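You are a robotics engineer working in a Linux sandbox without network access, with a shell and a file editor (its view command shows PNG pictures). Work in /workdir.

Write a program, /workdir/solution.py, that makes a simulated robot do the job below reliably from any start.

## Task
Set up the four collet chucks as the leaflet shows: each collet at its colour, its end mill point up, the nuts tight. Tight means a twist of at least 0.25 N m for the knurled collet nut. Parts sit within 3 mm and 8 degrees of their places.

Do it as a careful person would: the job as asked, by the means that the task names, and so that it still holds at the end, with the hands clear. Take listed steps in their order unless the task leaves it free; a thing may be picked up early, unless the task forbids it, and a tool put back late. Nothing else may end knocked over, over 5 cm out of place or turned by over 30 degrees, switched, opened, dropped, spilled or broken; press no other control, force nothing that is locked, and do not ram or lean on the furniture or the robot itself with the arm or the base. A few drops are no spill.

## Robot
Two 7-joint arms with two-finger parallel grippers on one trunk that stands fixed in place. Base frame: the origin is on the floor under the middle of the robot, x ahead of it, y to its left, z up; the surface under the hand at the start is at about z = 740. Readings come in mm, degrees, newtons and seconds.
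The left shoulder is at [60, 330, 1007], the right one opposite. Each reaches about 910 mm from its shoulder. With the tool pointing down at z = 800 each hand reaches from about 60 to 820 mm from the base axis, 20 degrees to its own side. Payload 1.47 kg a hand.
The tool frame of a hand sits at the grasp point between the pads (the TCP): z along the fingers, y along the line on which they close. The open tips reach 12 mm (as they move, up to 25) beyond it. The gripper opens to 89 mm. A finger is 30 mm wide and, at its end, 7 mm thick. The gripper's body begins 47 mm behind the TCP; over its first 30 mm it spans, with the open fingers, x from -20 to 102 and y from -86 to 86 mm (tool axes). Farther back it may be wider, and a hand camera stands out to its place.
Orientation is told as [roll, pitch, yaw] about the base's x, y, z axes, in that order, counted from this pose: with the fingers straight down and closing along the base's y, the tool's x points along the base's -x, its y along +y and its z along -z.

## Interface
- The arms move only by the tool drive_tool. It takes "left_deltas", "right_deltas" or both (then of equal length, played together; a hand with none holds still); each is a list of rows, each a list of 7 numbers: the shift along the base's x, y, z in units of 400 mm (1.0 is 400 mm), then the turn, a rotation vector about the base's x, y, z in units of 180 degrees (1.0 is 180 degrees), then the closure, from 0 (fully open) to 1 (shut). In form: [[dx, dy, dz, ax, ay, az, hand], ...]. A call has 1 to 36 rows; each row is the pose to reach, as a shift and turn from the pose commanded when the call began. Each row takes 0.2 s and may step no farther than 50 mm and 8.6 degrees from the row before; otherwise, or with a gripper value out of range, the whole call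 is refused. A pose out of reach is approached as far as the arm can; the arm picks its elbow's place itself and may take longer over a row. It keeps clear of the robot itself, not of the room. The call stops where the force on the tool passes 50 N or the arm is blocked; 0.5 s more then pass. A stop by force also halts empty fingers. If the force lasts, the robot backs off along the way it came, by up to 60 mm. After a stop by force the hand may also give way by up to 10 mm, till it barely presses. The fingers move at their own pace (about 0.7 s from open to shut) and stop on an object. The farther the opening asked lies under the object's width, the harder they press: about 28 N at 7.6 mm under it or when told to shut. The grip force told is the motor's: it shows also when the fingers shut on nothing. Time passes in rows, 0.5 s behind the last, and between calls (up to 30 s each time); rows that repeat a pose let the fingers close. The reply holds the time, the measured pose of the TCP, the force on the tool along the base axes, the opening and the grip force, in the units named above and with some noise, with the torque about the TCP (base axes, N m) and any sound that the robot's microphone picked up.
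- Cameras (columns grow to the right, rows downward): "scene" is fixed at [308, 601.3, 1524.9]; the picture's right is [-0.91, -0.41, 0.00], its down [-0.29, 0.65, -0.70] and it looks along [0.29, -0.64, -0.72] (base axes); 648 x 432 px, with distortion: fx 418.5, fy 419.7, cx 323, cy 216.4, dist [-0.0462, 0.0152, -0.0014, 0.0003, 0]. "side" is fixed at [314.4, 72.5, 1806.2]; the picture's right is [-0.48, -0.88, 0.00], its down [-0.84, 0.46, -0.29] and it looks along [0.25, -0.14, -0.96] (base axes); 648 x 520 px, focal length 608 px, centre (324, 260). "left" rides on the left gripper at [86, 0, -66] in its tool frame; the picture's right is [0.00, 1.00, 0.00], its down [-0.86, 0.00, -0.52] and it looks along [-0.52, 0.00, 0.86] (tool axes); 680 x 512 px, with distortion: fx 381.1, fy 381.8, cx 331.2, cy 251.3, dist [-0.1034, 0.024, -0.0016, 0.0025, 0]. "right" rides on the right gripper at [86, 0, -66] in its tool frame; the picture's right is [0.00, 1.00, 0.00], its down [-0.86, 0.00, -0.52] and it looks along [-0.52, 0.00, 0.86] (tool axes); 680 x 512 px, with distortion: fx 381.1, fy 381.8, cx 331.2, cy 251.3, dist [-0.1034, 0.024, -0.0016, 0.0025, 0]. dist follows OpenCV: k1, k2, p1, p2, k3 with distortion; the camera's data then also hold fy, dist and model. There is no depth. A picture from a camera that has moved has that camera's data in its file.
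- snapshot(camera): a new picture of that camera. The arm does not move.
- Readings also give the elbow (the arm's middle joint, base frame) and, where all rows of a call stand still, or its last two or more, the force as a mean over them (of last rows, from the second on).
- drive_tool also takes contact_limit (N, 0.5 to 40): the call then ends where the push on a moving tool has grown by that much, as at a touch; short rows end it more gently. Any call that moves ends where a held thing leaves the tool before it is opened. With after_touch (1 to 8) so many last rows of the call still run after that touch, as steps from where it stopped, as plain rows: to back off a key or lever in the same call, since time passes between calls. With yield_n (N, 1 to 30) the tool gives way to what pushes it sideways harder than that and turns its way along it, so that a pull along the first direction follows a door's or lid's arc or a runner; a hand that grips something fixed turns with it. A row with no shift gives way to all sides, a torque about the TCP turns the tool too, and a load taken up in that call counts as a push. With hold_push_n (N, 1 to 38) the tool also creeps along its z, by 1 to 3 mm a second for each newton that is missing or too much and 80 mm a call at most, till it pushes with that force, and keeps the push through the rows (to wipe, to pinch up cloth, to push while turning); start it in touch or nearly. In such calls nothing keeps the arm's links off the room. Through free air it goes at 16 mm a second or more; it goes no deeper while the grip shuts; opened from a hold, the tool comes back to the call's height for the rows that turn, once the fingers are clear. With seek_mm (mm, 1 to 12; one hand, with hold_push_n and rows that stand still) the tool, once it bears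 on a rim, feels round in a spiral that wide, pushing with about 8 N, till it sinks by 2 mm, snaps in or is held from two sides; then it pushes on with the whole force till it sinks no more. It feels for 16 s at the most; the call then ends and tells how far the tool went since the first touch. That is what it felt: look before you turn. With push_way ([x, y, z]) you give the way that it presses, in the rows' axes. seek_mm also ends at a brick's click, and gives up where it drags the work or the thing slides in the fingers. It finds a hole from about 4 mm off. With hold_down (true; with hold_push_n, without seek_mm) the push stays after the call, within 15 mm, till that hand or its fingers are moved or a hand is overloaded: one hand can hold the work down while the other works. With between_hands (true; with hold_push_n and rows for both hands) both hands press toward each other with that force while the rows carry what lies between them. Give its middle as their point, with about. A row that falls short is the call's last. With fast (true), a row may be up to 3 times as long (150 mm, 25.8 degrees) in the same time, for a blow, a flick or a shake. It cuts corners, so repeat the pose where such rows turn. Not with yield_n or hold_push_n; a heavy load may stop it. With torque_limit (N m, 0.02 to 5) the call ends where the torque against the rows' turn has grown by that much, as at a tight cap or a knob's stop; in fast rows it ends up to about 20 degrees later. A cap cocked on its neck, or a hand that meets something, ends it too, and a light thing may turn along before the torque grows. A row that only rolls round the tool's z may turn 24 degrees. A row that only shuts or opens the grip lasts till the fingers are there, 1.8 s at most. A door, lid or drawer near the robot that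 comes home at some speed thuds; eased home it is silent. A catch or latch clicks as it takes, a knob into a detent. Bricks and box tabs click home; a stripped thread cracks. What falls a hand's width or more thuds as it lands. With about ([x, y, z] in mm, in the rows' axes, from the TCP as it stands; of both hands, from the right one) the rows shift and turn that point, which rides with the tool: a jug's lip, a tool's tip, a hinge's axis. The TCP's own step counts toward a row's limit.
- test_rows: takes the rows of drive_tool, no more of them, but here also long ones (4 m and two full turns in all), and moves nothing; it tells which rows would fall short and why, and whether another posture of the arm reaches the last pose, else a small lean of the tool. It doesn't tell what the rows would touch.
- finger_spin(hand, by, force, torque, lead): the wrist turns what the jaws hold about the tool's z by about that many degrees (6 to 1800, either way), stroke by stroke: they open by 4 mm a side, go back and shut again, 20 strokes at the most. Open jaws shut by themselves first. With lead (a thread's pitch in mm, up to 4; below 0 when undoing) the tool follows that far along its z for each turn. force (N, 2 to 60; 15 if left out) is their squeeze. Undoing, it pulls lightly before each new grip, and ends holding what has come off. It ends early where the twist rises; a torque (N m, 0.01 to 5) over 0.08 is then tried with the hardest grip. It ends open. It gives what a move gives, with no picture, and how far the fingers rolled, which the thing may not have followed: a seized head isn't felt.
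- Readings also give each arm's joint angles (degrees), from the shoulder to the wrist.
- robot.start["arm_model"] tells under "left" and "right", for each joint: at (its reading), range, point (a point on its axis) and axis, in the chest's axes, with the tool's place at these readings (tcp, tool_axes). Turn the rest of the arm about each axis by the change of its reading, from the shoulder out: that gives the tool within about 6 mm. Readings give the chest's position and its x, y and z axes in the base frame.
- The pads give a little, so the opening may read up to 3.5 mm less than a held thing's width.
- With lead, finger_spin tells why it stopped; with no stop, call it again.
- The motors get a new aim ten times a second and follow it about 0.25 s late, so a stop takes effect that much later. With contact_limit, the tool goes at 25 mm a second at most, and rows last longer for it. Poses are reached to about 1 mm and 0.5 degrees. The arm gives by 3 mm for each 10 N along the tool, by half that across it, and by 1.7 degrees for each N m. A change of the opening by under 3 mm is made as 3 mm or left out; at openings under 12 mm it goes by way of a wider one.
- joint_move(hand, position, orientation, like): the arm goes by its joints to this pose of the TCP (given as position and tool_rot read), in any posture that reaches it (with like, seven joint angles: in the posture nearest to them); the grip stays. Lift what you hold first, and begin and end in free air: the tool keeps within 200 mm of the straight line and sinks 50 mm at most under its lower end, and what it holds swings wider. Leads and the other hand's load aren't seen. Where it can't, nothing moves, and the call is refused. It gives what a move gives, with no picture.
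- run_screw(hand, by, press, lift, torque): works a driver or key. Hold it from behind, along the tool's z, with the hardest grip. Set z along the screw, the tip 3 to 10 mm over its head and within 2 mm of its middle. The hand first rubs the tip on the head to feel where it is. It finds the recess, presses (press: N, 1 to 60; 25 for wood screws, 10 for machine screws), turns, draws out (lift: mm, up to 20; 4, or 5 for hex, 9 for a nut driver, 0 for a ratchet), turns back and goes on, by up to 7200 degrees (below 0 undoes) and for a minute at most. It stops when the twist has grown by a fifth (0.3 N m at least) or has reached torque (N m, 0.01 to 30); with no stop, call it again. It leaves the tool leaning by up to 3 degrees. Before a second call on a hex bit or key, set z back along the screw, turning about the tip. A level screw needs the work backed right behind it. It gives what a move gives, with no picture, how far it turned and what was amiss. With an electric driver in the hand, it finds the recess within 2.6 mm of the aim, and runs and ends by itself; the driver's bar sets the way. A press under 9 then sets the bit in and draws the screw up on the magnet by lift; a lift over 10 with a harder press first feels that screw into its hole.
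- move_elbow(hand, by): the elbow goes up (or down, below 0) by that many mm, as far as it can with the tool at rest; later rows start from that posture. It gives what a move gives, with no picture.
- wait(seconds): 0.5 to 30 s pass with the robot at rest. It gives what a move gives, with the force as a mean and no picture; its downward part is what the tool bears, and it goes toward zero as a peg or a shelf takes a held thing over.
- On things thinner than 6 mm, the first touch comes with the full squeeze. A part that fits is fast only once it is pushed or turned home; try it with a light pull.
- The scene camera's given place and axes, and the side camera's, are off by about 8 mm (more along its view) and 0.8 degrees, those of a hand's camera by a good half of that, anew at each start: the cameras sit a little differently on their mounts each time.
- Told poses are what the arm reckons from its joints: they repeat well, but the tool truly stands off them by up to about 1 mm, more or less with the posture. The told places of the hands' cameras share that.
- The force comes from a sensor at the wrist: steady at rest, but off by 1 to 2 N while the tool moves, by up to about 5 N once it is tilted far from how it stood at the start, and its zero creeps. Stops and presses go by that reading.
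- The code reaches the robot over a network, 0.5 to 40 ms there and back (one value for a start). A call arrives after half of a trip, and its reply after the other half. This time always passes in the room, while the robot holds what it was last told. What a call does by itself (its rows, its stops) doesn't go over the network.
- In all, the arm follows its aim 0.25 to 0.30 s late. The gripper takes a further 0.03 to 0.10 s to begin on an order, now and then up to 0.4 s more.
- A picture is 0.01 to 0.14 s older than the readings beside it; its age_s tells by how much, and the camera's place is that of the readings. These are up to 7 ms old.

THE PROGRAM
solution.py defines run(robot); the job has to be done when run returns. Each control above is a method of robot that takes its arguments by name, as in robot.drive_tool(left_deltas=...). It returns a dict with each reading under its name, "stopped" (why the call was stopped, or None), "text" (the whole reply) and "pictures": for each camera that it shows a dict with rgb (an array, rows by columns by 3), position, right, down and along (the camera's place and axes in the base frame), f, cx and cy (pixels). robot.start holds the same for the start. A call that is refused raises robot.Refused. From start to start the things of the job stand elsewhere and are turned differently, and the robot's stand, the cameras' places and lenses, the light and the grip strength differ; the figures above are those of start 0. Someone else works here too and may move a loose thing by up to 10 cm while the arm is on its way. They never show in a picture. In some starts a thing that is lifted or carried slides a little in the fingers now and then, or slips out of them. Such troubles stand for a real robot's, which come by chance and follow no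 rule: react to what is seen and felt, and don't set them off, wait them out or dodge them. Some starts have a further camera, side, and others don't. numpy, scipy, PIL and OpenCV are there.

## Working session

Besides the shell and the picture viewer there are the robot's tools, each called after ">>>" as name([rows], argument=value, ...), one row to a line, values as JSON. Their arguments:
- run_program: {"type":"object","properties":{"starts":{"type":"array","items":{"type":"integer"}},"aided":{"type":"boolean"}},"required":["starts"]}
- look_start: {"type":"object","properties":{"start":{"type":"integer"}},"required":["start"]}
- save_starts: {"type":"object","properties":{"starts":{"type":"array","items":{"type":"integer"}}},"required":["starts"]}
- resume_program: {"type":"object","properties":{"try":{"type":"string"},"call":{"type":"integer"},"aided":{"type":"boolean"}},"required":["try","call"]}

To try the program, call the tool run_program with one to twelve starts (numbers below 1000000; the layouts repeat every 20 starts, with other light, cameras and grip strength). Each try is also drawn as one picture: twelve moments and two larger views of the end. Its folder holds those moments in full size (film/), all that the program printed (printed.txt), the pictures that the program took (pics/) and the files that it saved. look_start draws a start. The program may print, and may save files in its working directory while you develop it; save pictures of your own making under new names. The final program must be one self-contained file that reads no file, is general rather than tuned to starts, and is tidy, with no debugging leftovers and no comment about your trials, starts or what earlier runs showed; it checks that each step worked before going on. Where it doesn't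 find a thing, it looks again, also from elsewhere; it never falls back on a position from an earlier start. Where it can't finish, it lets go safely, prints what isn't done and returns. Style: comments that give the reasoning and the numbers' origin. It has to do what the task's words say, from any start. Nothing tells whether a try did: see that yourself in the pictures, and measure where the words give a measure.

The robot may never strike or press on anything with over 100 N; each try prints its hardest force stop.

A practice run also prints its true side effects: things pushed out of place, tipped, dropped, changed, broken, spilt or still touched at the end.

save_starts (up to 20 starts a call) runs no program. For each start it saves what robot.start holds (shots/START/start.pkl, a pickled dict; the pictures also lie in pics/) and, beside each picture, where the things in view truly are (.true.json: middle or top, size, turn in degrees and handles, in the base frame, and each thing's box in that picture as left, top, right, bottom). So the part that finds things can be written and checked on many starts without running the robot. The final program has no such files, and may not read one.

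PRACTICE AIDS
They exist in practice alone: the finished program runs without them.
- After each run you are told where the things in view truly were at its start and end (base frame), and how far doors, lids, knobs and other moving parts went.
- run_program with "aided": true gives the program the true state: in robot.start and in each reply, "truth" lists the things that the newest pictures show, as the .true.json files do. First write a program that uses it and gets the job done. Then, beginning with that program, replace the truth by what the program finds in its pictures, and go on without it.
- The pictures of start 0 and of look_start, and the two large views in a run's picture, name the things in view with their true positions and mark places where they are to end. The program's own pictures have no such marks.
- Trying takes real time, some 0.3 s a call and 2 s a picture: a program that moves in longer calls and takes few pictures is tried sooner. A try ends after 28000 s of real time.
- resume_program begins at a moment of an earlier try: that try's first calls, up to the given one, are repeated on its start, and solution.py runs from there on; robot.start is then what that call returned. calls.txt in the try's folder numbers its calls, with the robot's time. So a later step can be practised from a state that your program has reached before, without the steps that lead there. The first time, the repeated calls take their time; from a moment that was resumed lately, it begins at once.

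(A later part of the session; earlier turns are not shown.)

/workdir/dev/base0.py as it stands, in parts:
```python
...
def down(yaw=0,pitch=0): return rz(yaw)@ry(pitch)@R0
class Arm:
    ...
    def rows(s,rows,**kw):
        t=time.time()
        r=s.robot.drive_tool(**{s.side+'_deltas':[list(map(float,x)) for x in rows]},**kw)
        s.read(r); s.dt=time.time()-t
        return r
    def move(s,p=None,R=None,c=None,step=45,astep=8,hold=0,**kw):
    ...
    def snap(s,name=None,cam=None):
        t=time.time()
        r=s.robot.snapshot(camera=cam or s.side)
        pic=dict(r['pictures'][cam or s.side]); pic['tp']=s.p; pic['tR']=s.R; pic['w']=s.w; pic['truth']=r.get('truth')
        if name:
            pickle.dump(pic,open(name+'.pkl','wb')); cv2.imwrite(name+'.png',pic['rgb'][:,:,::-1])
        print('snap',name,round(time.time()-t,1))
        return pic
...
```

>>> run_program(starts=[16])

```text
start 16: the program ran to its end; ended at 40 s after 37 calls; force stops 0; side effects: none; picture: runs/003_start16/film.png
truly, at the start (base frame, mm): setting block middle [508.0, 36.0, 774.0], turned -171.0 degrees; collet chuck middle [520.0, 320.0, 808.0], turned 87.0 degrees; red collet middle [587.0, -296.0, 763.0], turned 90.0 degrees; six millimetre end mill middle [647.0, -364.0, 774.0], turned 90.0 degrees; collet chuck middle [361.0, 219.0, 763.0], turned 84.0 degrees; yellow collet middle [720.0, -456.0, 757.0], turned -169.0 degrees; eight millimetre end mill middle [647.0, -228.0, 777.0], turned 90.0 degrees; collet chuck middle [600.0, 317.0, 808.0], turned 177.0 degrees; green collet middle [587.0, -228.0, 763.0], turned 90.0 degrees; ten millimetre end mill middle [647.0, -432.0, 782.0], turned 90.0 degrees; collet chuck middle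 [597.0, 237.0, 808.0], turned 87.0 degrees; blue collet middle [587.0, -364.0, 763.0], turned 90.0 degrees; twelve millimetre end mill middle [647.0, -296.0, 787.0], turned 90.0 degrees; knurled collet nut middle [521.0, -228.0, 767.0], turned 90.0 degrees; knurled collet nut middle [521.0, -296.0, 767.0], turned 90.0 degrees; knurled collet nut middle [453.0, -393.0, 751.0], turned 163.0 degrees
truly, at the end (base frame, mm): setting block middle [508.0, 36.0, 774.0], turned -171.0 degrees; collet chuck middle [520.0, 320.0, 808.0], turned 87.0 degrees; red collet middle [587.0, -296.0, 763.0], turned 90.0 degrees; six millimetre end mill middle [647.0, -364.0, 774.0], turned 90.0 degrees; collet chuck middle [361.0, 219.0, 763.0], turned 84.0 degrees; yellow collet middle [720.0, -456.0, 757.0], turned -169.0 degrees; eight millimetre end mill middle [647.0, -228.0, 777.0], turned 90.0 degrees; collet chuck middle [600.0, 317.0, 808.0], turned 177.0 degrees; green collet middle [587.0, -228.0, 763.0], turned 90.0 degrees; ten millimetre end mill middle [647.0, -432.0, 782.0], turned 90.0 degrees; collet chuck middle [597.0, 237.0, 808.0], turned 87.0 degrees; blue collet middle [587.0, -364.0, 763.0], turned 90.0 degrees; twelve millimetre end mill middle [647.0, -296.0, 787.0], turned 90.0 degrees; knurled collet nut middle [521.0, -228.0, 767.0], turned 90.0 degrees; knurled collet nut middle [521.0, -296.0, 767.0], turned 90.0 degrees; knurled collet nut middle [453.0, -393.0, 751.0], turned 163.0 degrees
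 832.1] at [400.5 218.  832.6] err 1.36 0.35 stop None q [  20.9   14.3   -7.5  122.4    9.    73.8 -171.8] w 89.0 F [0. 0. 0.] t 17.9 pics [] dt 1.0
snap chuck0 0.5
left move to [ 400.  200. 1000.] at [399.1 200.1 999.6] err 0.99 0.41 stop None q [  23.8  -21.5   -2.6  132.8   -0.8   69.1 -158.2] w 89.0 F [-0.3  0.2  0.1] t 19.2 pics [] dt 0.7
left move to [558.8 320.  899.1] at [559.9 320.7 898.2] err 1.56 0.54 stop None q [  -8.    36.9   12.8   76.7   -5.5   98.1 -175.4] w 89.0 F [ 0.9  1.1 -0.6] t 20.9 pics [] dt 0.8
snap chuck1 0.5
left move to [503.9 320.  912.6] at [503.  319.2 913.3] err 1.40 0.32 stop None q [ -91.2   49.6  103.7  133.   -58.4   64.4 -136.6] w 89.0 F [-0.1  0.1 -0.1] t 23.7 pics [] dt 1.5
snap chuck2 0.8
left move to [ 400.  300. 1050.] at [ 400.2  300.3 1050. ] err 0.36 0.37 stop None q [ -99.5   53.   131.   126.   -37.4   93.8 -137.4] w 89.0 F [ 0.1  0.2 -0.7] t 25.1 pics [] dt 0.8
right move to [ 625.8 -330.   839.1] at [ 625.7 -329.   839.7] err 1.16 0.14 stop None q [-155.7  -79.8   96.2   43.8   67.   122.1  157.2] w 89.0 F [-0.5  0.1 -0.6] t 28.8 pics [] dt 2.2
snap collet0 0.6
right move to [ 625.8 -260.   839.1] at [ 625.5 -261.5  838.6] err 1.61 0.14 stop None q [-151.9  -79.4   97.9   41.3   69.4  122.8  164.8] w 89.0 F [-0.4  0.2 -0.5] t 30.5 pics [] dt 1.0
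snap collet1 0.5
right move to [ 617.  -330.   882.8] at [ 617.8 -329.8  882.4] err 0.94 0.33 stop None q [-111.1  -78.3   82.   113.5   86.7   82.1  133.5] w 89.0 F [-0.2  0.2 -0.6] t 32.3 pics [] dt 1.0
snap mill0 0.6
right move to [ 500. -400.  950.] at [ 499.5 -400.3  950. ] err 0.58 0.47 stop None q [-113.3  -71.7   70.1  117.9   64.7   98.2  124. ] w 89.0 F [-0.2  0.6 -0.6] t 33.6 pics [] dt 0.8
right move to [ 466.2 -393.   815.6] at [ 466.5 -393.1  815.6] err 0.32 0.25 stop None q [-106.3  -79.8   84.2  133.4   78.6   87.1  119.9] w 89.0 F [-0.6  0.7 -0.3] t 35.0 pics [] dt 0.8
snap nut0 0.6
right move to [ 500. -400.  950.] at [ 499.3 -399.7  949.9] err 0.77 0.30 stop None q [-112.8  -71.4   70.2  117.9   64.    97.6  124. ] w 89.0 F [-0.2  0.4 -0.7] t 36.4 pics [] dt 0.8
right move to [ 700.2 -444.6  835.9] at [ 701.  -445.1  836.6] err 1.17 0.36 stop None q [-135.8  -84.1   88.2   90.7   88.5   77.7  163. ] w 89.0 F [-0.4  0.7  0. ] t 38.1 pics [] dt 0.9
snap collet2 0.5
right move to [ 500. -400. 1000.] at [ 499.8 -400.1  999.2] err 0.83 0.85 stop None q [-114.2  -68.7   65.3  113.    60.7  102.1  125.1] w 89.0 F [ 0.1  0.3 -0.5] t 39.9 pics [] dt 1.0
```

```bash
cd /workdir; ls runs/003_start16 runs/003_start16/pics | head -80; cat > dev/mm.py <<'E'
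import cv2,numpy as np,sys
# usage: mm.py out ncols scale [rot] files...
out=sys.argv[1]; nc=int(sys.argv[2]); sc=float(sys.argv[3]); fs=sys.argv[4:]
rot=False
if fs[0]=='rot': rot=True; fs=fs[1:]
ims=[]
for f in fs:
    im=cv2.imread(f)
    if rot: im=im[::-1,::-1].copy()
    im=cv2.resize(im,None,fx=sc,fy=sc,interpolation=cv2.INTER_CUBIC if sc>1 else cv2.INTER_AREA)
    cv2.putText(im,f.split('/')[-1][:-4],(3,14),0,0.5,(0,255,255),1); ims.append(im)
H=max(i.shape[0] for i in ims); W=max(i.shape[1] for i in ims)
nr=-(-len(ims)//nc); M=np.zeros((H*nr,W*nc,3),np.uint8)
for k,i in enumerate(ims): M[k//nc*H:k//nc*H+i.shape[0],k%nc*W:k%nc*W+i.shape[1]]=i
cv2.imwrite(out,M)
E
cd runs/003_start16; python3 ../../dev/mm.py ../../dev/v.png 2 1.3 rot leaf1.png leaf2.png leaf4.png leaf3.png
```

```text
runs/003_start16:
block0.pkl
block0.png
block1.pkl
block1.png
calls.txt
chuck0.pkl
chuck0.png
chuck1.pkl
chuck1.png
chuck2.pkl
chuck2.png
collet0.pkl
collet0.png
collet1.pkl
collet1.png
collet2.pkl
collet2.png
film
film.png
leaf0.pkl
leaf0.png
leaf1.pkl
leaf1.png
leaf2.pkl
leaf2.png
leaf3.pkl
leaf3.png
leaf4.pkl
leaf4.png
mill0.pkl
mill0.png
nut0.pkl
nut0.png
pics
printed.txt
solution.py

runs/003_start16/pics:
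000_left.json
000_left.png
000_right.json
000_right.png
000_scene.json
000_scene.png
000_side.json
000_side.png
002_left.json
002_left.png
004_left.json
004_left.png
007_left.json
007_left.png
009_left.json
009_left.png
011_left.json
011_left.png
015_left.json
015_left.png
017_left.json
017_left.png
021_left.json
021_left.png
024_left.json
024_left.png
027_left.json
027_left.png
031_right.json
031_right.png
033_right.json
033_right.png
035_right.json
035_right.png
039_right.json
039_right.png
042_right.json
042_right.png
```

View /workdir/dev/v.png

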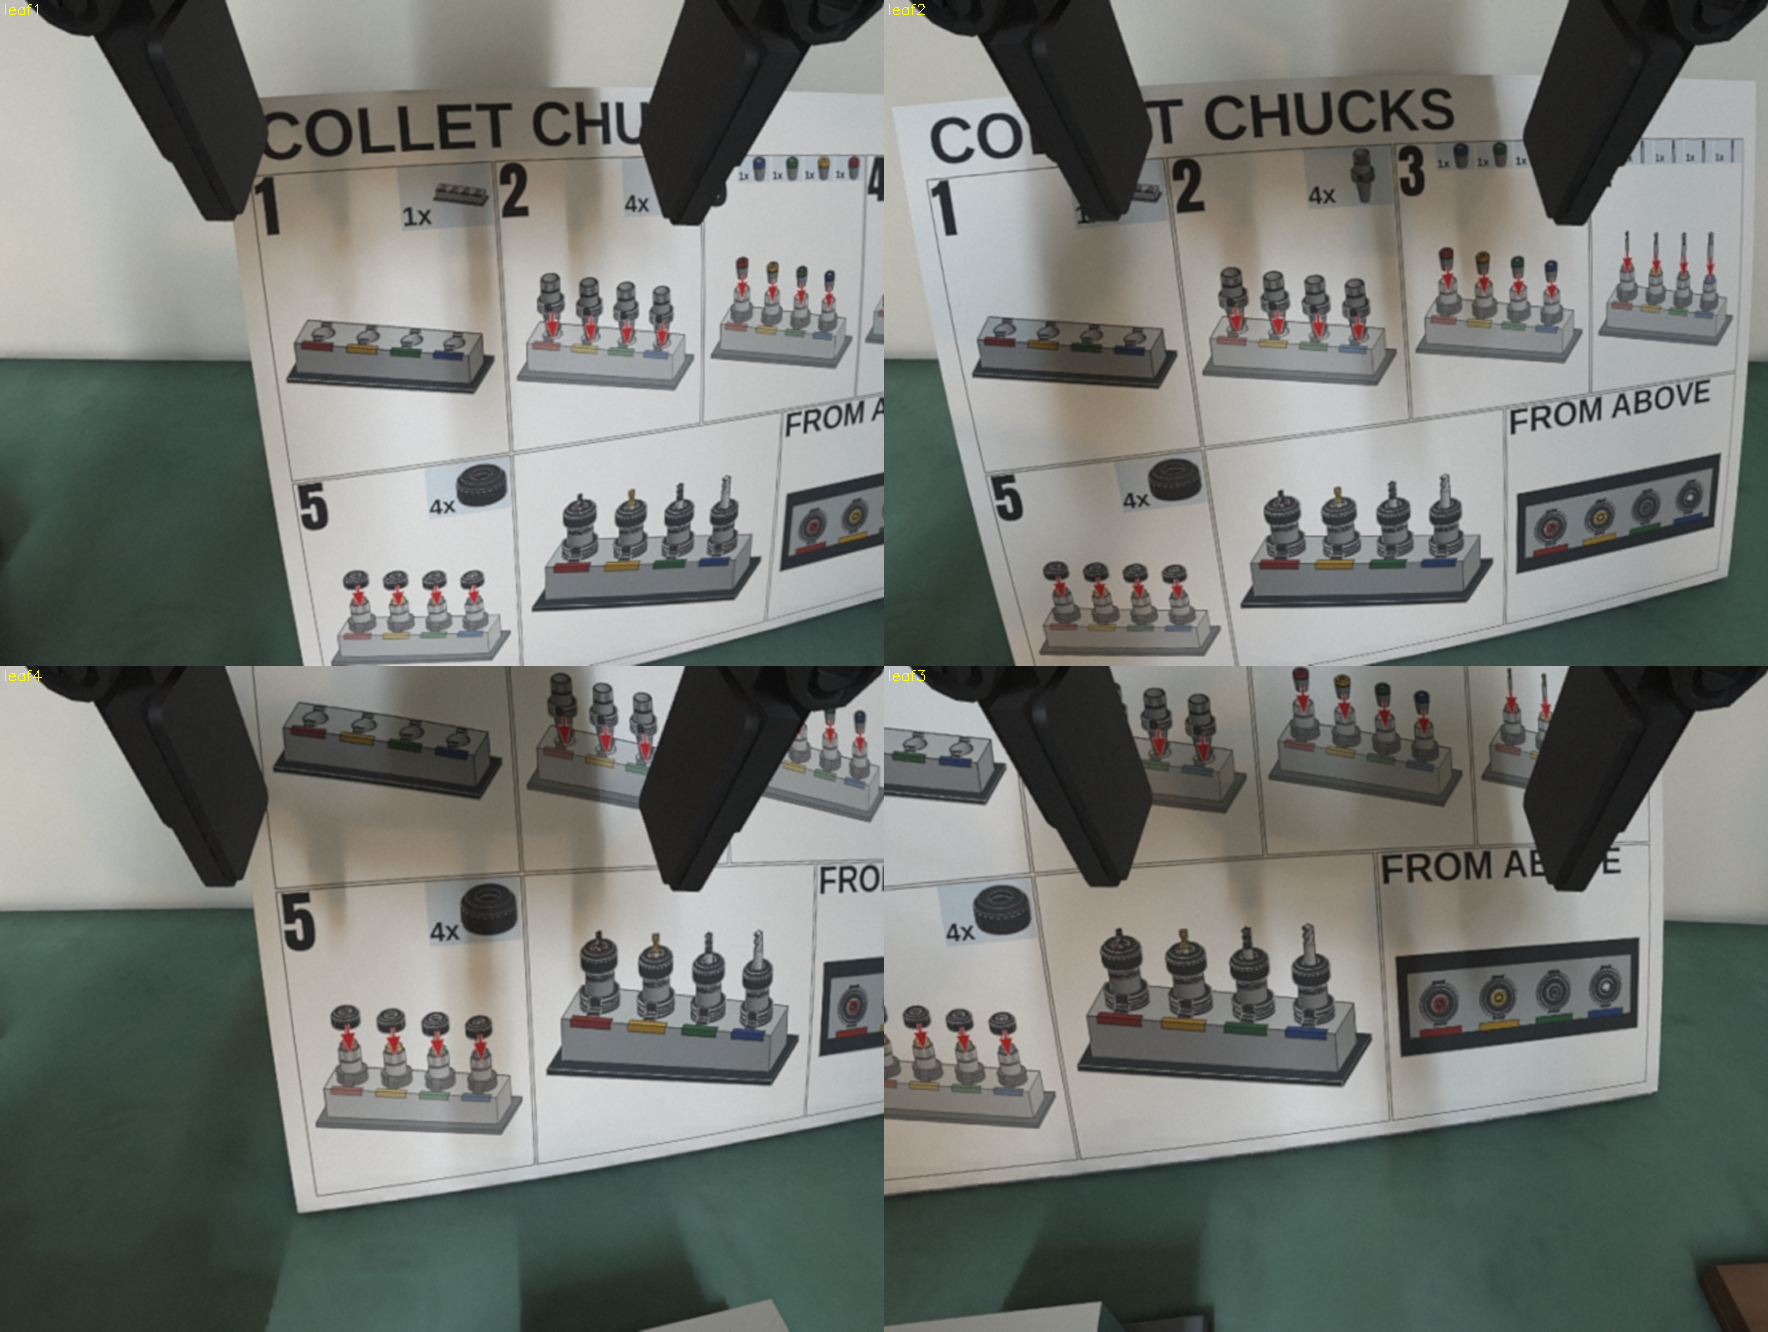

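```bash
cd /workdir/runs/003_start16; python3 ../../dev/mm.py ../../dev/v.png 2 1.3 rot block0.png block1.png chuck0.png chuck1.png chuck2.png nut0.png; python3 ../../dev/mm.py ../../dev/v2.png 2 1.3 rot collet0.png collet1.png mill0.png collet2.png
```

```text
(no output)
```

View /workdir/dev/v.png

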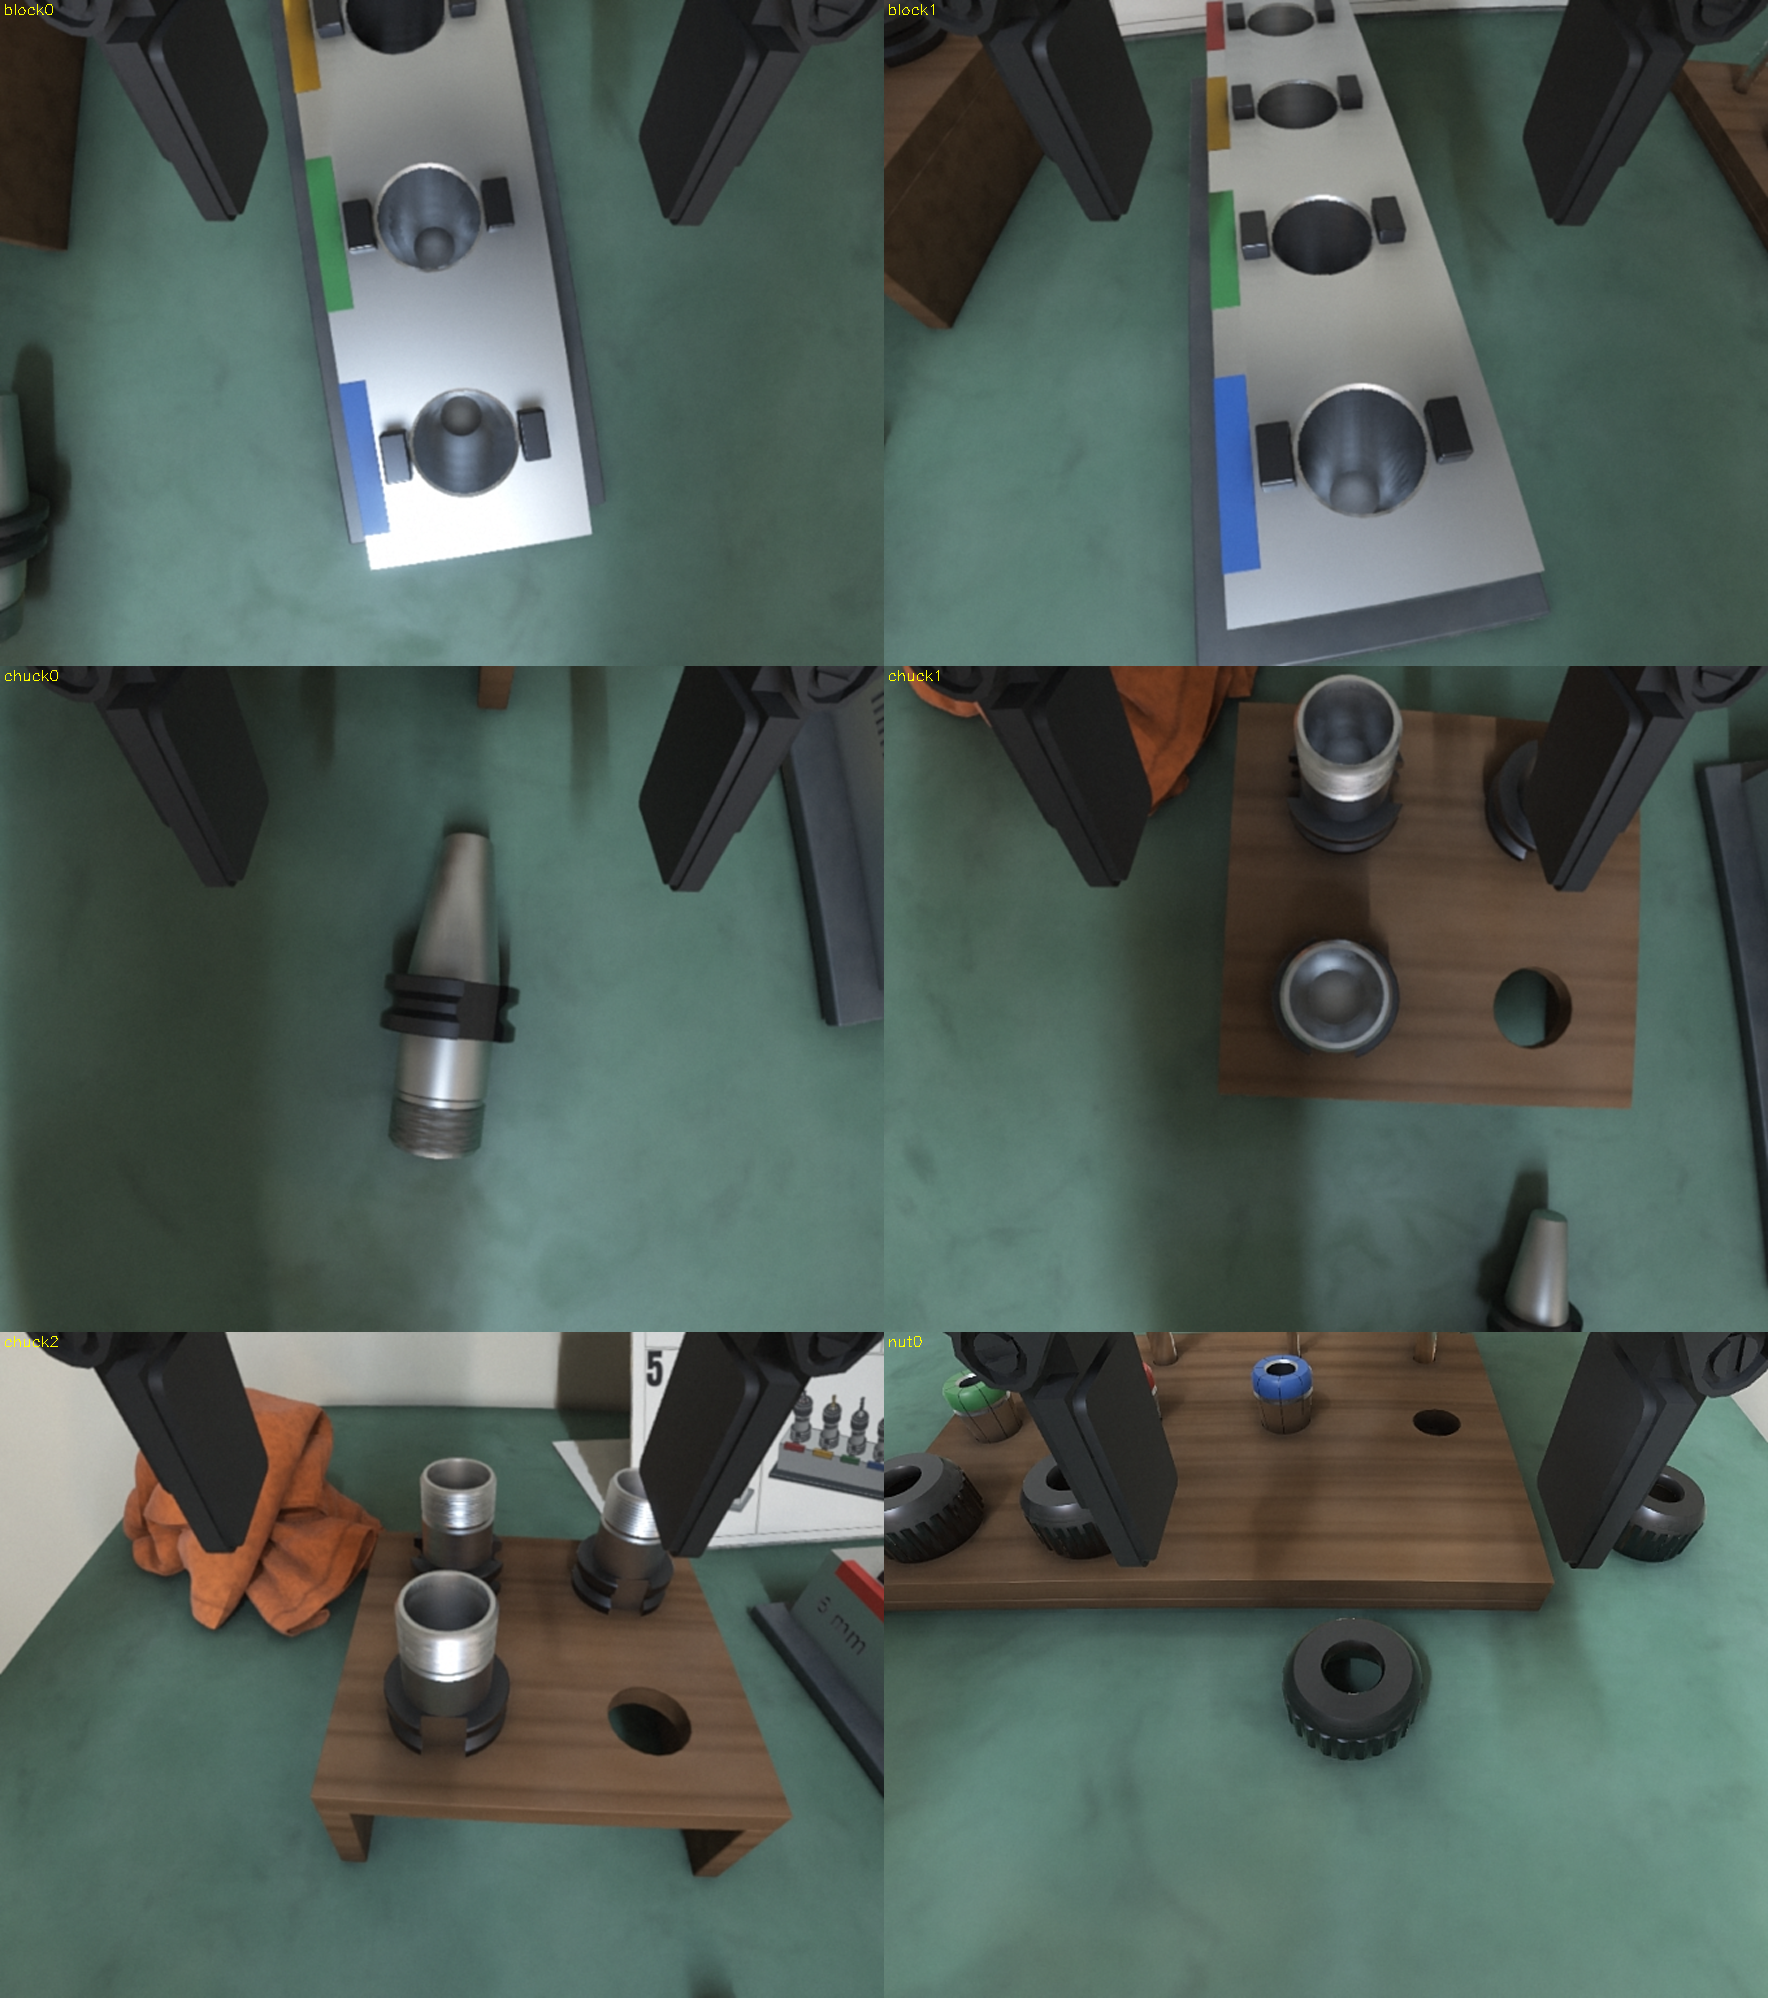

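View /workdir/dev/v2.png

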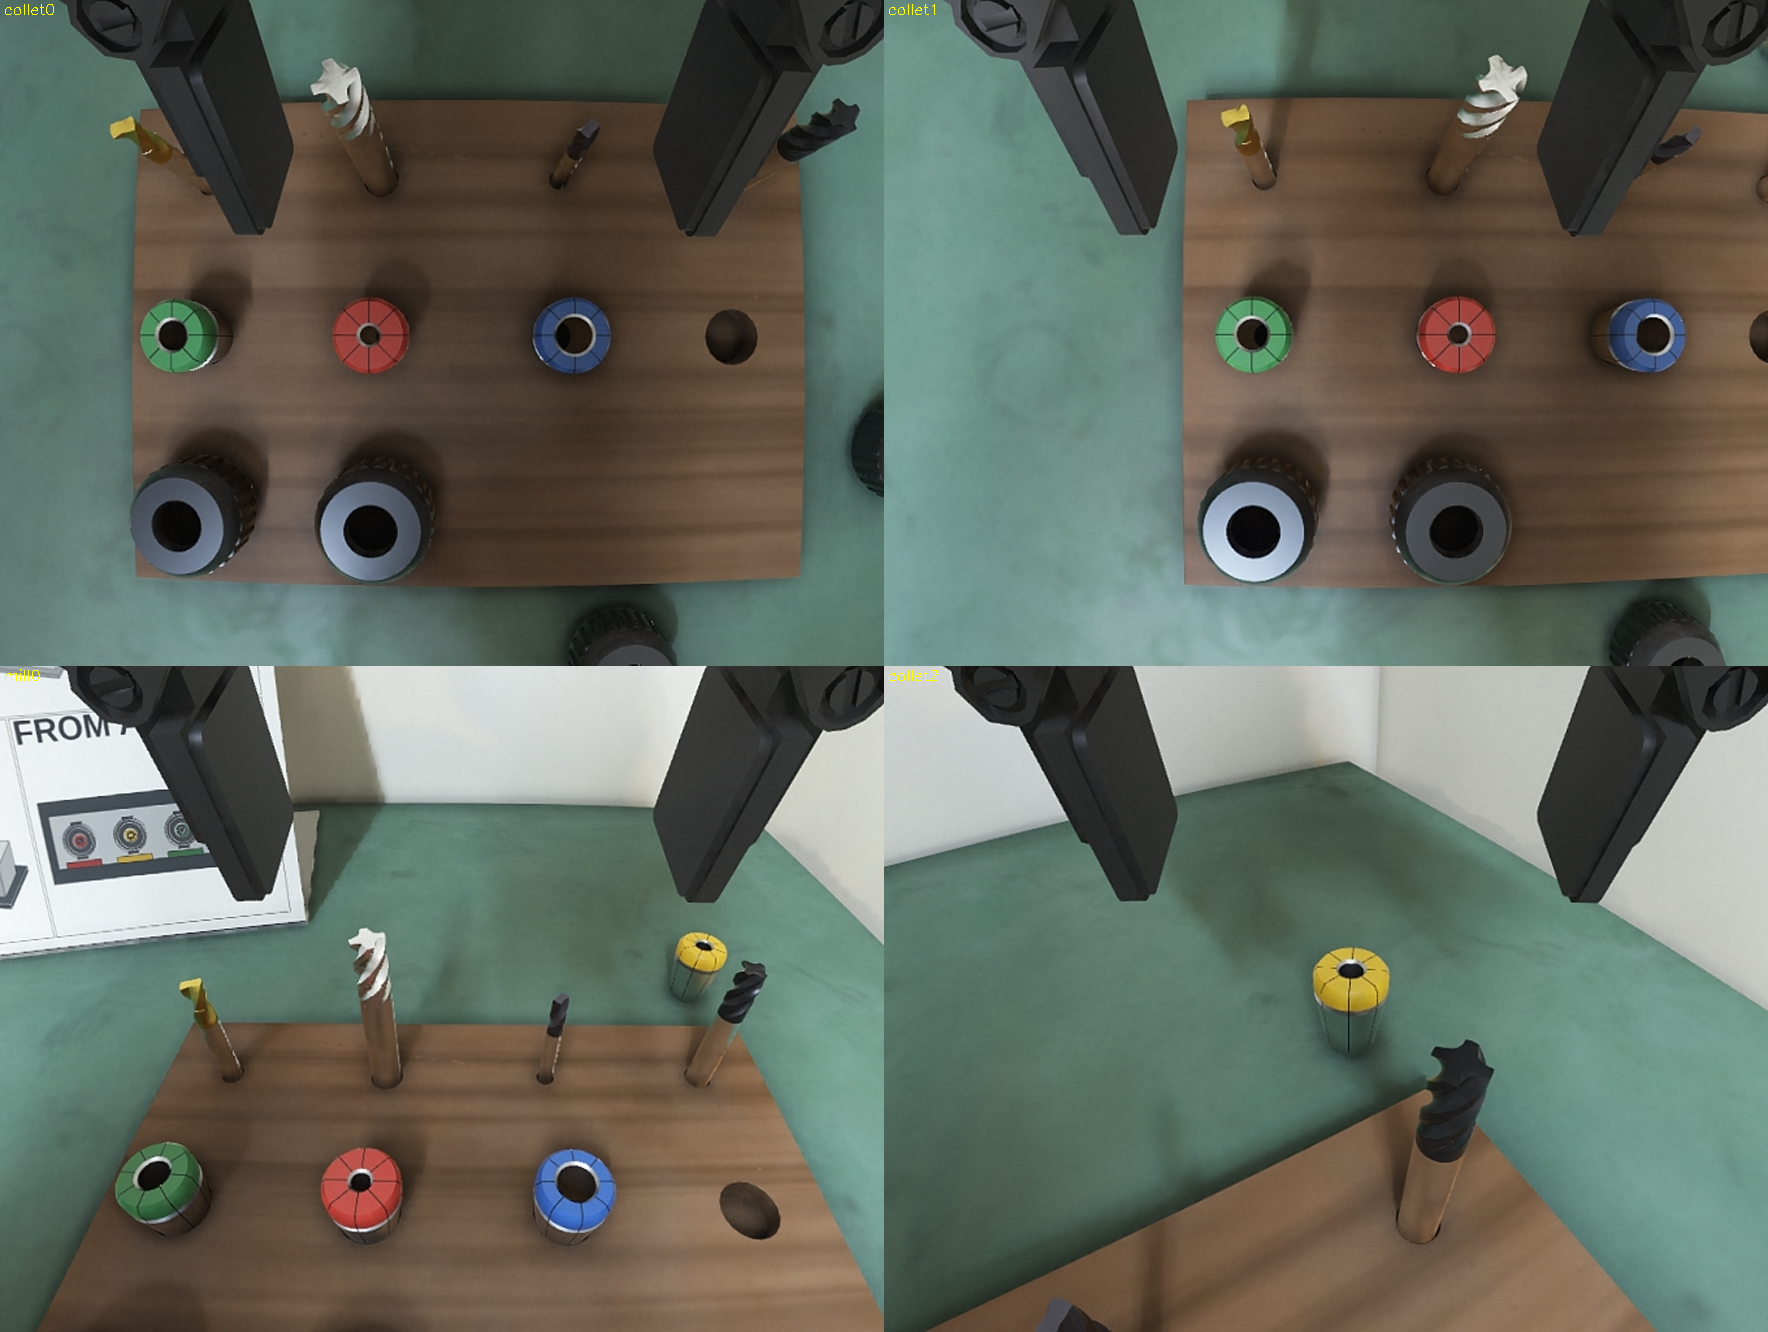

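```bash
cd /workdir; cat > dev/ex2.py <<'E'
def run(robot):
    L=Arm(robot,'left'); R=Arm(robot,'right')
    L.move([508,36,900],down(9)); L.move([508,36,792],down(9),step=20); L.move([508,36,792],down(9))
    r=L.move(c=1,hold=4); print(r['text'][:400])
    for i in range(6):
        r=L.rows([[0,0,4/400,0,0,0,1]]*3); print(L.p,L.F,L.M,L.w,r['stopped'])
    L.snap('lift'); L.snap('side','side')
    r=L.rows([[-5*i/400,0,0,0,0,0,1] for i in range(1,17)]); print(L.p,L.F,L.M,L.w,r['stopped'])
    r=L.rows([[0,0,0,0,0,4*i/180,1] for i in range(1,12)]); print(L.p,L.F,L.M,L.w,r['stopped'])
    L.snap('side2','side')
    r=L.rows([[0,0,-3*i/400,0,0,0,1] for i in range(1,9)]); print(L.p,L.F,L.M,L.w,r['stopped'])
    L.move(c=0,hold=3)
    L.move(L.p+[0,0,150])
    for c in (0.1,0.2,0.3,0.4,0.5,0.6,0.7,0.8,0.9,1.0):
        L.move(c=c); L.snap(f'fing{int(c*10):02d}')
E
cat dev/base0.py dev/ex2.py > solution.py
```

```text
(no output)
```

>>> run_program(starts=[16])

```text
start 16: the program ran to its end; ended at 34 s after 38 calls; force stops 0; side effects: none; picture: runs/004_start16/film.png
truly, at the start (base frame, mm): setting block middle [508.0, 36.0, 774.0], turned -171.0 degrees; collet chuck middle [520.0, 320.0, 808.0], turned 87.0 degrees; red collet middle [587.0, -296.0, 763.0], turned 90.0 degrees; six millimetre end mill middle [647.0, -364.0, 774.0], turned 90.0 degrees; collet chuck middle [361.0, 219.0, 763.0], turned 84.0 degrees; yellow collet middle [720.0, -456.0, 757.0], turned -169.0 degrees; eight millimetre end mill middle [647.0, -228.0, 777.0], turned 90.0 degrees; collet chuck middle [600.0, 317.0, 808.0], turned 177.0 degrees; green collet middle [587.0, -228.0, 763.0], turned 90.0 degrees; ten millimetre end mill middle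 [647.0, -432.0, 782.0], turned 90.0 degrees; collet chuck middle [597.0, 237.0, 808.0], turned 87.0 degrees; blue collet middle [587.0, -364.0, 763.0], turned 90.0 degrees; twelve millimetre end mill middle [647.0, -296.0, 787.0], turned 90.0 degrees; knurled collet nut middle [521.0, -228.0, 767.0], turned 90.0 degrees; knurled collet nut middle [521.0, -296.0, 767.0], turned 90.0 degrees; knurled collet nut middle [453.0, -393.0, 751.0], turned 163.0 degrees
truly, at the end (base frame, mm): setting block middle [458.0, 50.0, 774.0], turned -155.0 degrees; collet chuck middle [520.0, 320.0, 808.0], turned 87.0 degrees; red collet middle [587.0, -296.0, 763.0], turned 90.0 degrees; six millimetre end mill middle [647.0, -364.0, 774.0], turned 90.0 degrees; collet chuck middle [361.0, 219.0, 763.0], turned 84.0 degrees; yellow collet middle [720.0, -456.0, 757.0], turned -169.0 degrees; eight millimetre end mill middle [647.0, -228.0, 777.0], turned 90.0 degrees; collet chuck middle [600.0, 317.0, 808.0], turned 177.0 degrees; green collet middle [587.0, -228.0, 763.0], turned 90.0 degrees; ten millimetre end mill middle [647.0, -432.0, 782.0], turned 90.0 degrees; collet chuck middle [597.0, 237.0, 808.0], turned 87.0 degrees; blue collet middle [587.0, -364.0, 763.0], turned 90.0 degrees; twelve millimetre end mill middle [647.0, -296.0, 787.0], turned 90.0 degrees; knurled collet nut middle [521.0, -228.0, 767.0], turned 90.0 degrees; knurled collet nut middle [521.0, -296.0, 767.0], turned 90.0 degrees; knurled collet nut middle [453.0, -393.0, 751.0], turned 163.0 degrees
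0.1 None
snap lift 0.6
snap side 0.4
[438.8  37.6 816. ] [22.2  0.3 -9.2] [ 0.06 -0.4  -0.17] 70.1 None
[424.9  31.3 810.3] [  7.3  -6.6 -12.6] [ 0.69  0.62 -3.08] 89.6 None
snap side2 0.6
[425.8  31.9 809.9] [-16.3   8.   33.7] [ 0.19  0.45 -2.71] 89.6 None
left move to [425.8  31.9 809.9] at [426.1  31.9 808.9] err 1.04 0.22 stop None q [ 30.5  14.6   8.6 127.5  -3.2  37.8 -90.4] w 89.6 F [-15.4   9.1  32.5] t 22.6 pics [] dt 1.3
left move to [426.1  31.9 958.9] at [427.7  36.3 941.3] err 18.21 5.01 stop None q [ 29.6   1.7   9.  119.3  -0.3  59.  -87.9] w 89.0 F [-0.1  0.2 -0.7] t 24.0 pics [] dt 1.1
left move to [427.7  36.3 941.3] at [427.8  36.  941.7] err 0.51 0.00 stop None q [ 29.6   1.8   9.1 119.2  -0.3  59.1 -87.8] w 80.0 F [ 0.   0.3 -0.2] t 24.9 pics [] dt 0.6
snap fing01 1.0
left move to [427.8  36.  941.7] at [427.8  36.  941.6] err 0.10 0.00 stop None q [ 29.6   1.8   9.1 119.2  -0.3  59.1 -87.8] w 70.7 F [0.1 0.4 0.1] t 26.3 pics [] dt 0.8
snap fing02 0.5
left move to [427.8  36.  941.6] at [427.8  36.  941.6] err 0.00 0.00 stop None q [ 29.6   1.8   9.1 119.2  -0.3  59.1 -87.8] w 62.1 F [ 0.2  0.2 -0.2] t 27.3 pics [] dt 0.5
snap fing03 0.5
left move to [427.8  36.  941.6] at [427.8  36.  941.6] err 0.00 0.00 stop None q [ 29.6   1.8   9.1 119.2  -0.3  59.1 -87.8] w 52.8 F [-0.1  0.2 -0.1] t 28.2 pics [] dt 0.6
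snap fing04 0.6
left move to [427.8  36.  941.6] at [427.8  36.  941.6] err 0.00 0.00 stop None q [ 29.6   1.8   9.1 119.2  -0.3  59.1 -87.8] w 44.8 F [0.  0.3 0. ] t 29.2 pics [] dt 0.6
snap fing05 0.5
left move to [427.8  36.  941.6] at [427.8  36.  941.6] err 0.00 0.00 stop None q [ 29.6   1.8   9.1 119.2  -0.3  59.1 -87.8] w 35.8 F [ 0.1  0.3 -0.1] t 30.2 pics [] dt 0.6
snap fing06 0.6
left move to [427.8  36.  941.6] at [427.8  36.  941.6] err 0.00 0.00 stop None q [ 29.6   1.8   9.1 119.2  -0.3  59.1 -87.8] w 26.9 F [ 0.1  0.3 -0.1] t 31.1 pics [] dt 0.6
snap fing07 0.5
left move to [427.8  36.  941.6] at [427.8  36.  941.6] err 0.00 0.00 stop None q [ 29.6   1.8   9.1 119.2  -0.3  59.1 -87.8] w 17.9 F [0.  0.3 0.1] t 32.1 pics [] dt 0.6
snap fing08 0.6
left move to [427.8  36.  941.6] at [427.8  36.  941.6] err 0.00 0.00 stop None q [ 29.6   1.8   9.1 119.2  -0.3  59.1 -87.8] w 9.6 F [-0.2  0.2  0.1] t 33.1 pics [] dt 0.6
snap fing09 0.4
left move to [427.8  36.  941.6] at [427.8  36.  941.6] err 0.00 0.00 stop None q [ 29.6   1.8   9.1 119.2  -0.3  59.1 -87.8] w 0.0 F [-0.1  0.4 -0.1] t 34.1 pics [] dt 0.6
snap fing10 0.4
```

```bash
cd /workdir/runs/004_start16; head -24 printed.txt | cut -c1-220; python3 ../../dev/mm.py ../../dev/v.png 3 0.9 lift.png side.png side2.png
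```

```text
left move to [508.  36. 900.] at [508.   35.3 900.8] err 1.06 0.33 stop None q [  21.7   16.6   12.6  107.6   -4.    56.2 -135. ] w 89.0 F [-0.2 -1.   0.9] t 1.4 pics [] dt 0.8
left move to [508.  36. 792.] at [508.5  36.8 791.5] err 1.07 0.33 stop None q [  22.4   26.9   11.5  112.5   -8.3   41.5 -132.1] w 89.0 F [0.3 0.1 0. ] t 3.1 pics [] dt 1.0
left move to [508.  36. 792.] at [507.7  35.9 791.3] err 0.77 0.20 stop None q [  22.3   26.9   11.7  112.7   -8.    41.3 -132. ] w 89.0 F [-0.5  0.1  0.1] t 3.9 pics [] dt 0.4
left move to [507.7  35.9 791.3] at [507.7  36.4 791.6] err 0.58 0.46 stop None q [  22.5   26.9   11.5  112.5   -8.3   41.6 -131.6] w 70.1 F [0.2 1.9 0. ] t 5.8 pics [] dt 2.2
clock: 5.8
left_position: [507.7, 36.4, 791.6]
left_tool_rot: [0.4, -0.1, 9.4]
left_force: [0.2, 1.9, 0.0]
left_mean force: [-0.3, 1.63, 0.47]
left_moment: [0.08, -0.03, -0.08]
left_grip_width: 70.1
left_grip_force: 25.0
left_joint angles: [22.5, 26.9, 11.5, 112.5, -8.3, 41.6, -131.6]
left_elbow: [221.0, 252.0, 1245.2]
right_position: [419.9, -358.9, 1074.3]
right_tool_rot: [0.0, 0.0, 0.0]
right_f
[507.7  36.4 791.7] [ 3.5  1.  -6.9] [-0.48 -0.07 -0.1 ] 70.1 None
[507.7  36.4 791.9] [  6.6  -1.7 -14.4] [-0.11 -0.25  0.16] 70.1 None
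[507.6  36.3 792. ] [ 10.7  -4.6 -22.1] [ 0.01 -0.14  0.08] 70.1 None
[506.1  37.  793.4] [  9.   -4.  -24.8] [-0.03 -0.14  0.04] 70.1 None
[504.1  37.7 795.8] [  6.6  -3.2 -26.4] [-0.07 -0.15  0.03] 70.1 None
[503.3  37.8 799.5] [  5.4  -3.  -26.6] [-0.1  -0.03  0.03] 70.1 None
snap lift 0.6
```

View /workdir/dev/v.png

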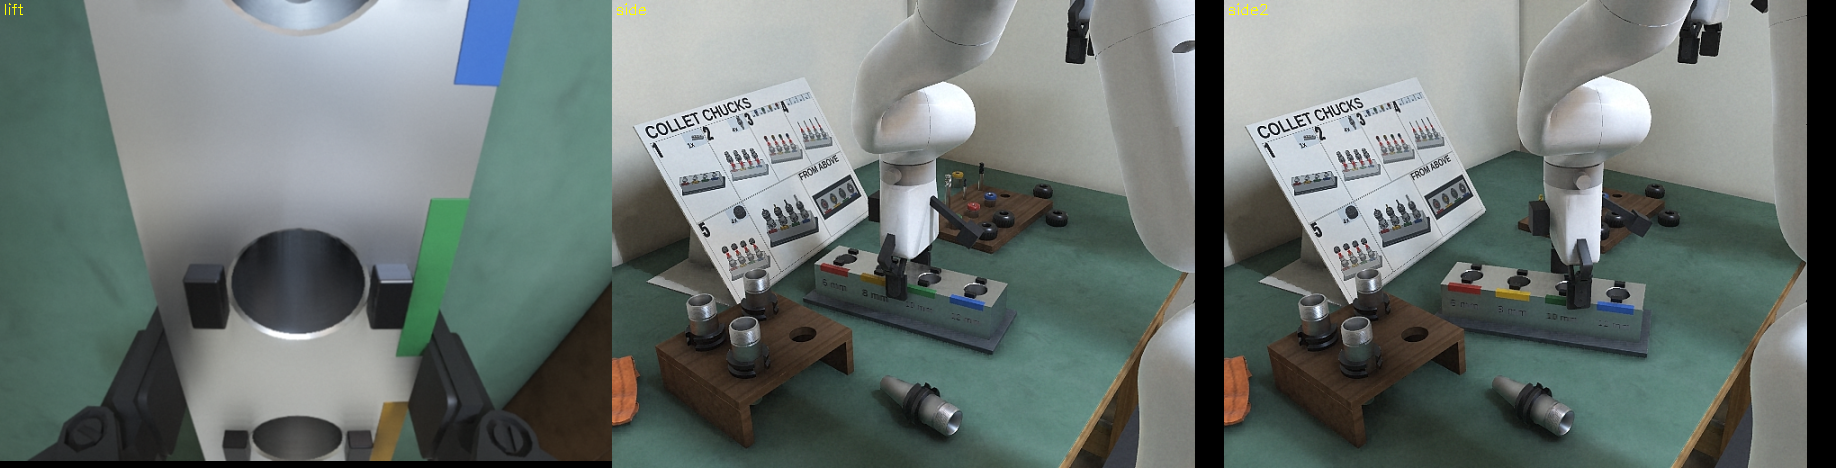

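```bash
cd /workdir; cat > dev/ex3.py <<'E'
def blk(L):
    t=L.snap(None,'scene')['truth']
    return [(x['centre'],x['yaw']) for x in t if 'block' in x['name']]
def run(robot):
    L=Arm(robot,'left'); R=Arm(robot,'right')
    L.move([606,-3,900],down(-4)); L.move([606,-3,780],down(-4),step=20); L.move([606,-3,780],down(-4))
    r=L.move(c=1,hold=3); print(L.r['left_grip_force'])
    def seg(d,n=10):
        r=L.rows([[*(np.array(d)*i/n/400),0,0,0,1] for i in range(1,n+1)]); print(d,L.p,L.F,L.M,L.w,r['stopped'],blk(L))
    seg([0,20,0]);seg([0,20,0]);seg([0,-20,0]);seg([0,-20,0])
    seg([-20,20,0]);seg([-20,20,0]);seg([-20,-20,0]);seg([-20,-20,0])
    seg([-20,0,0]);seg([0,0,3]);seg([-20,0,0])
    L.move(c=0,hold=3)
    L.move(L.p+[0,0,100])
    b,yaw=blk(L)[0]
    b=np.array(b,float)
    L.move([b[0],b[1],840],down(yaw),c=1-34/89.); L.move([b[0],b[1],840],down(yaw))
    r=L.move([b[0],b[1],810],step=2,contact_limit=3)
    L.move(L.p+[0,0,0.8]); L.snap('keys'); L.snap('keys_side','side')
    u=np.array([np.cos(np.radians(yaw)),np.sin(np.radians(yaw)),0])
    def seg(d,n=10):
        r=L.rows([[*(np.array(d)*i/n/400),0,0,0,L.c] for i in range(1,n+1)]); print(d,L.p,L.F,L.M,L.w,r['stopped'],blk(L))
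    seg(-u*20);seg(-u*20);seg(-u*20); L.snap('keys2'); L.snap('keys2_side','side'); seg(u*8)
    L.move(L.p+[0,0,100])
E
cat dev/base0.py dev/ex3.py | sed "s/    print('snap',name.*//" > solution.py
```

```text
(no output)
```

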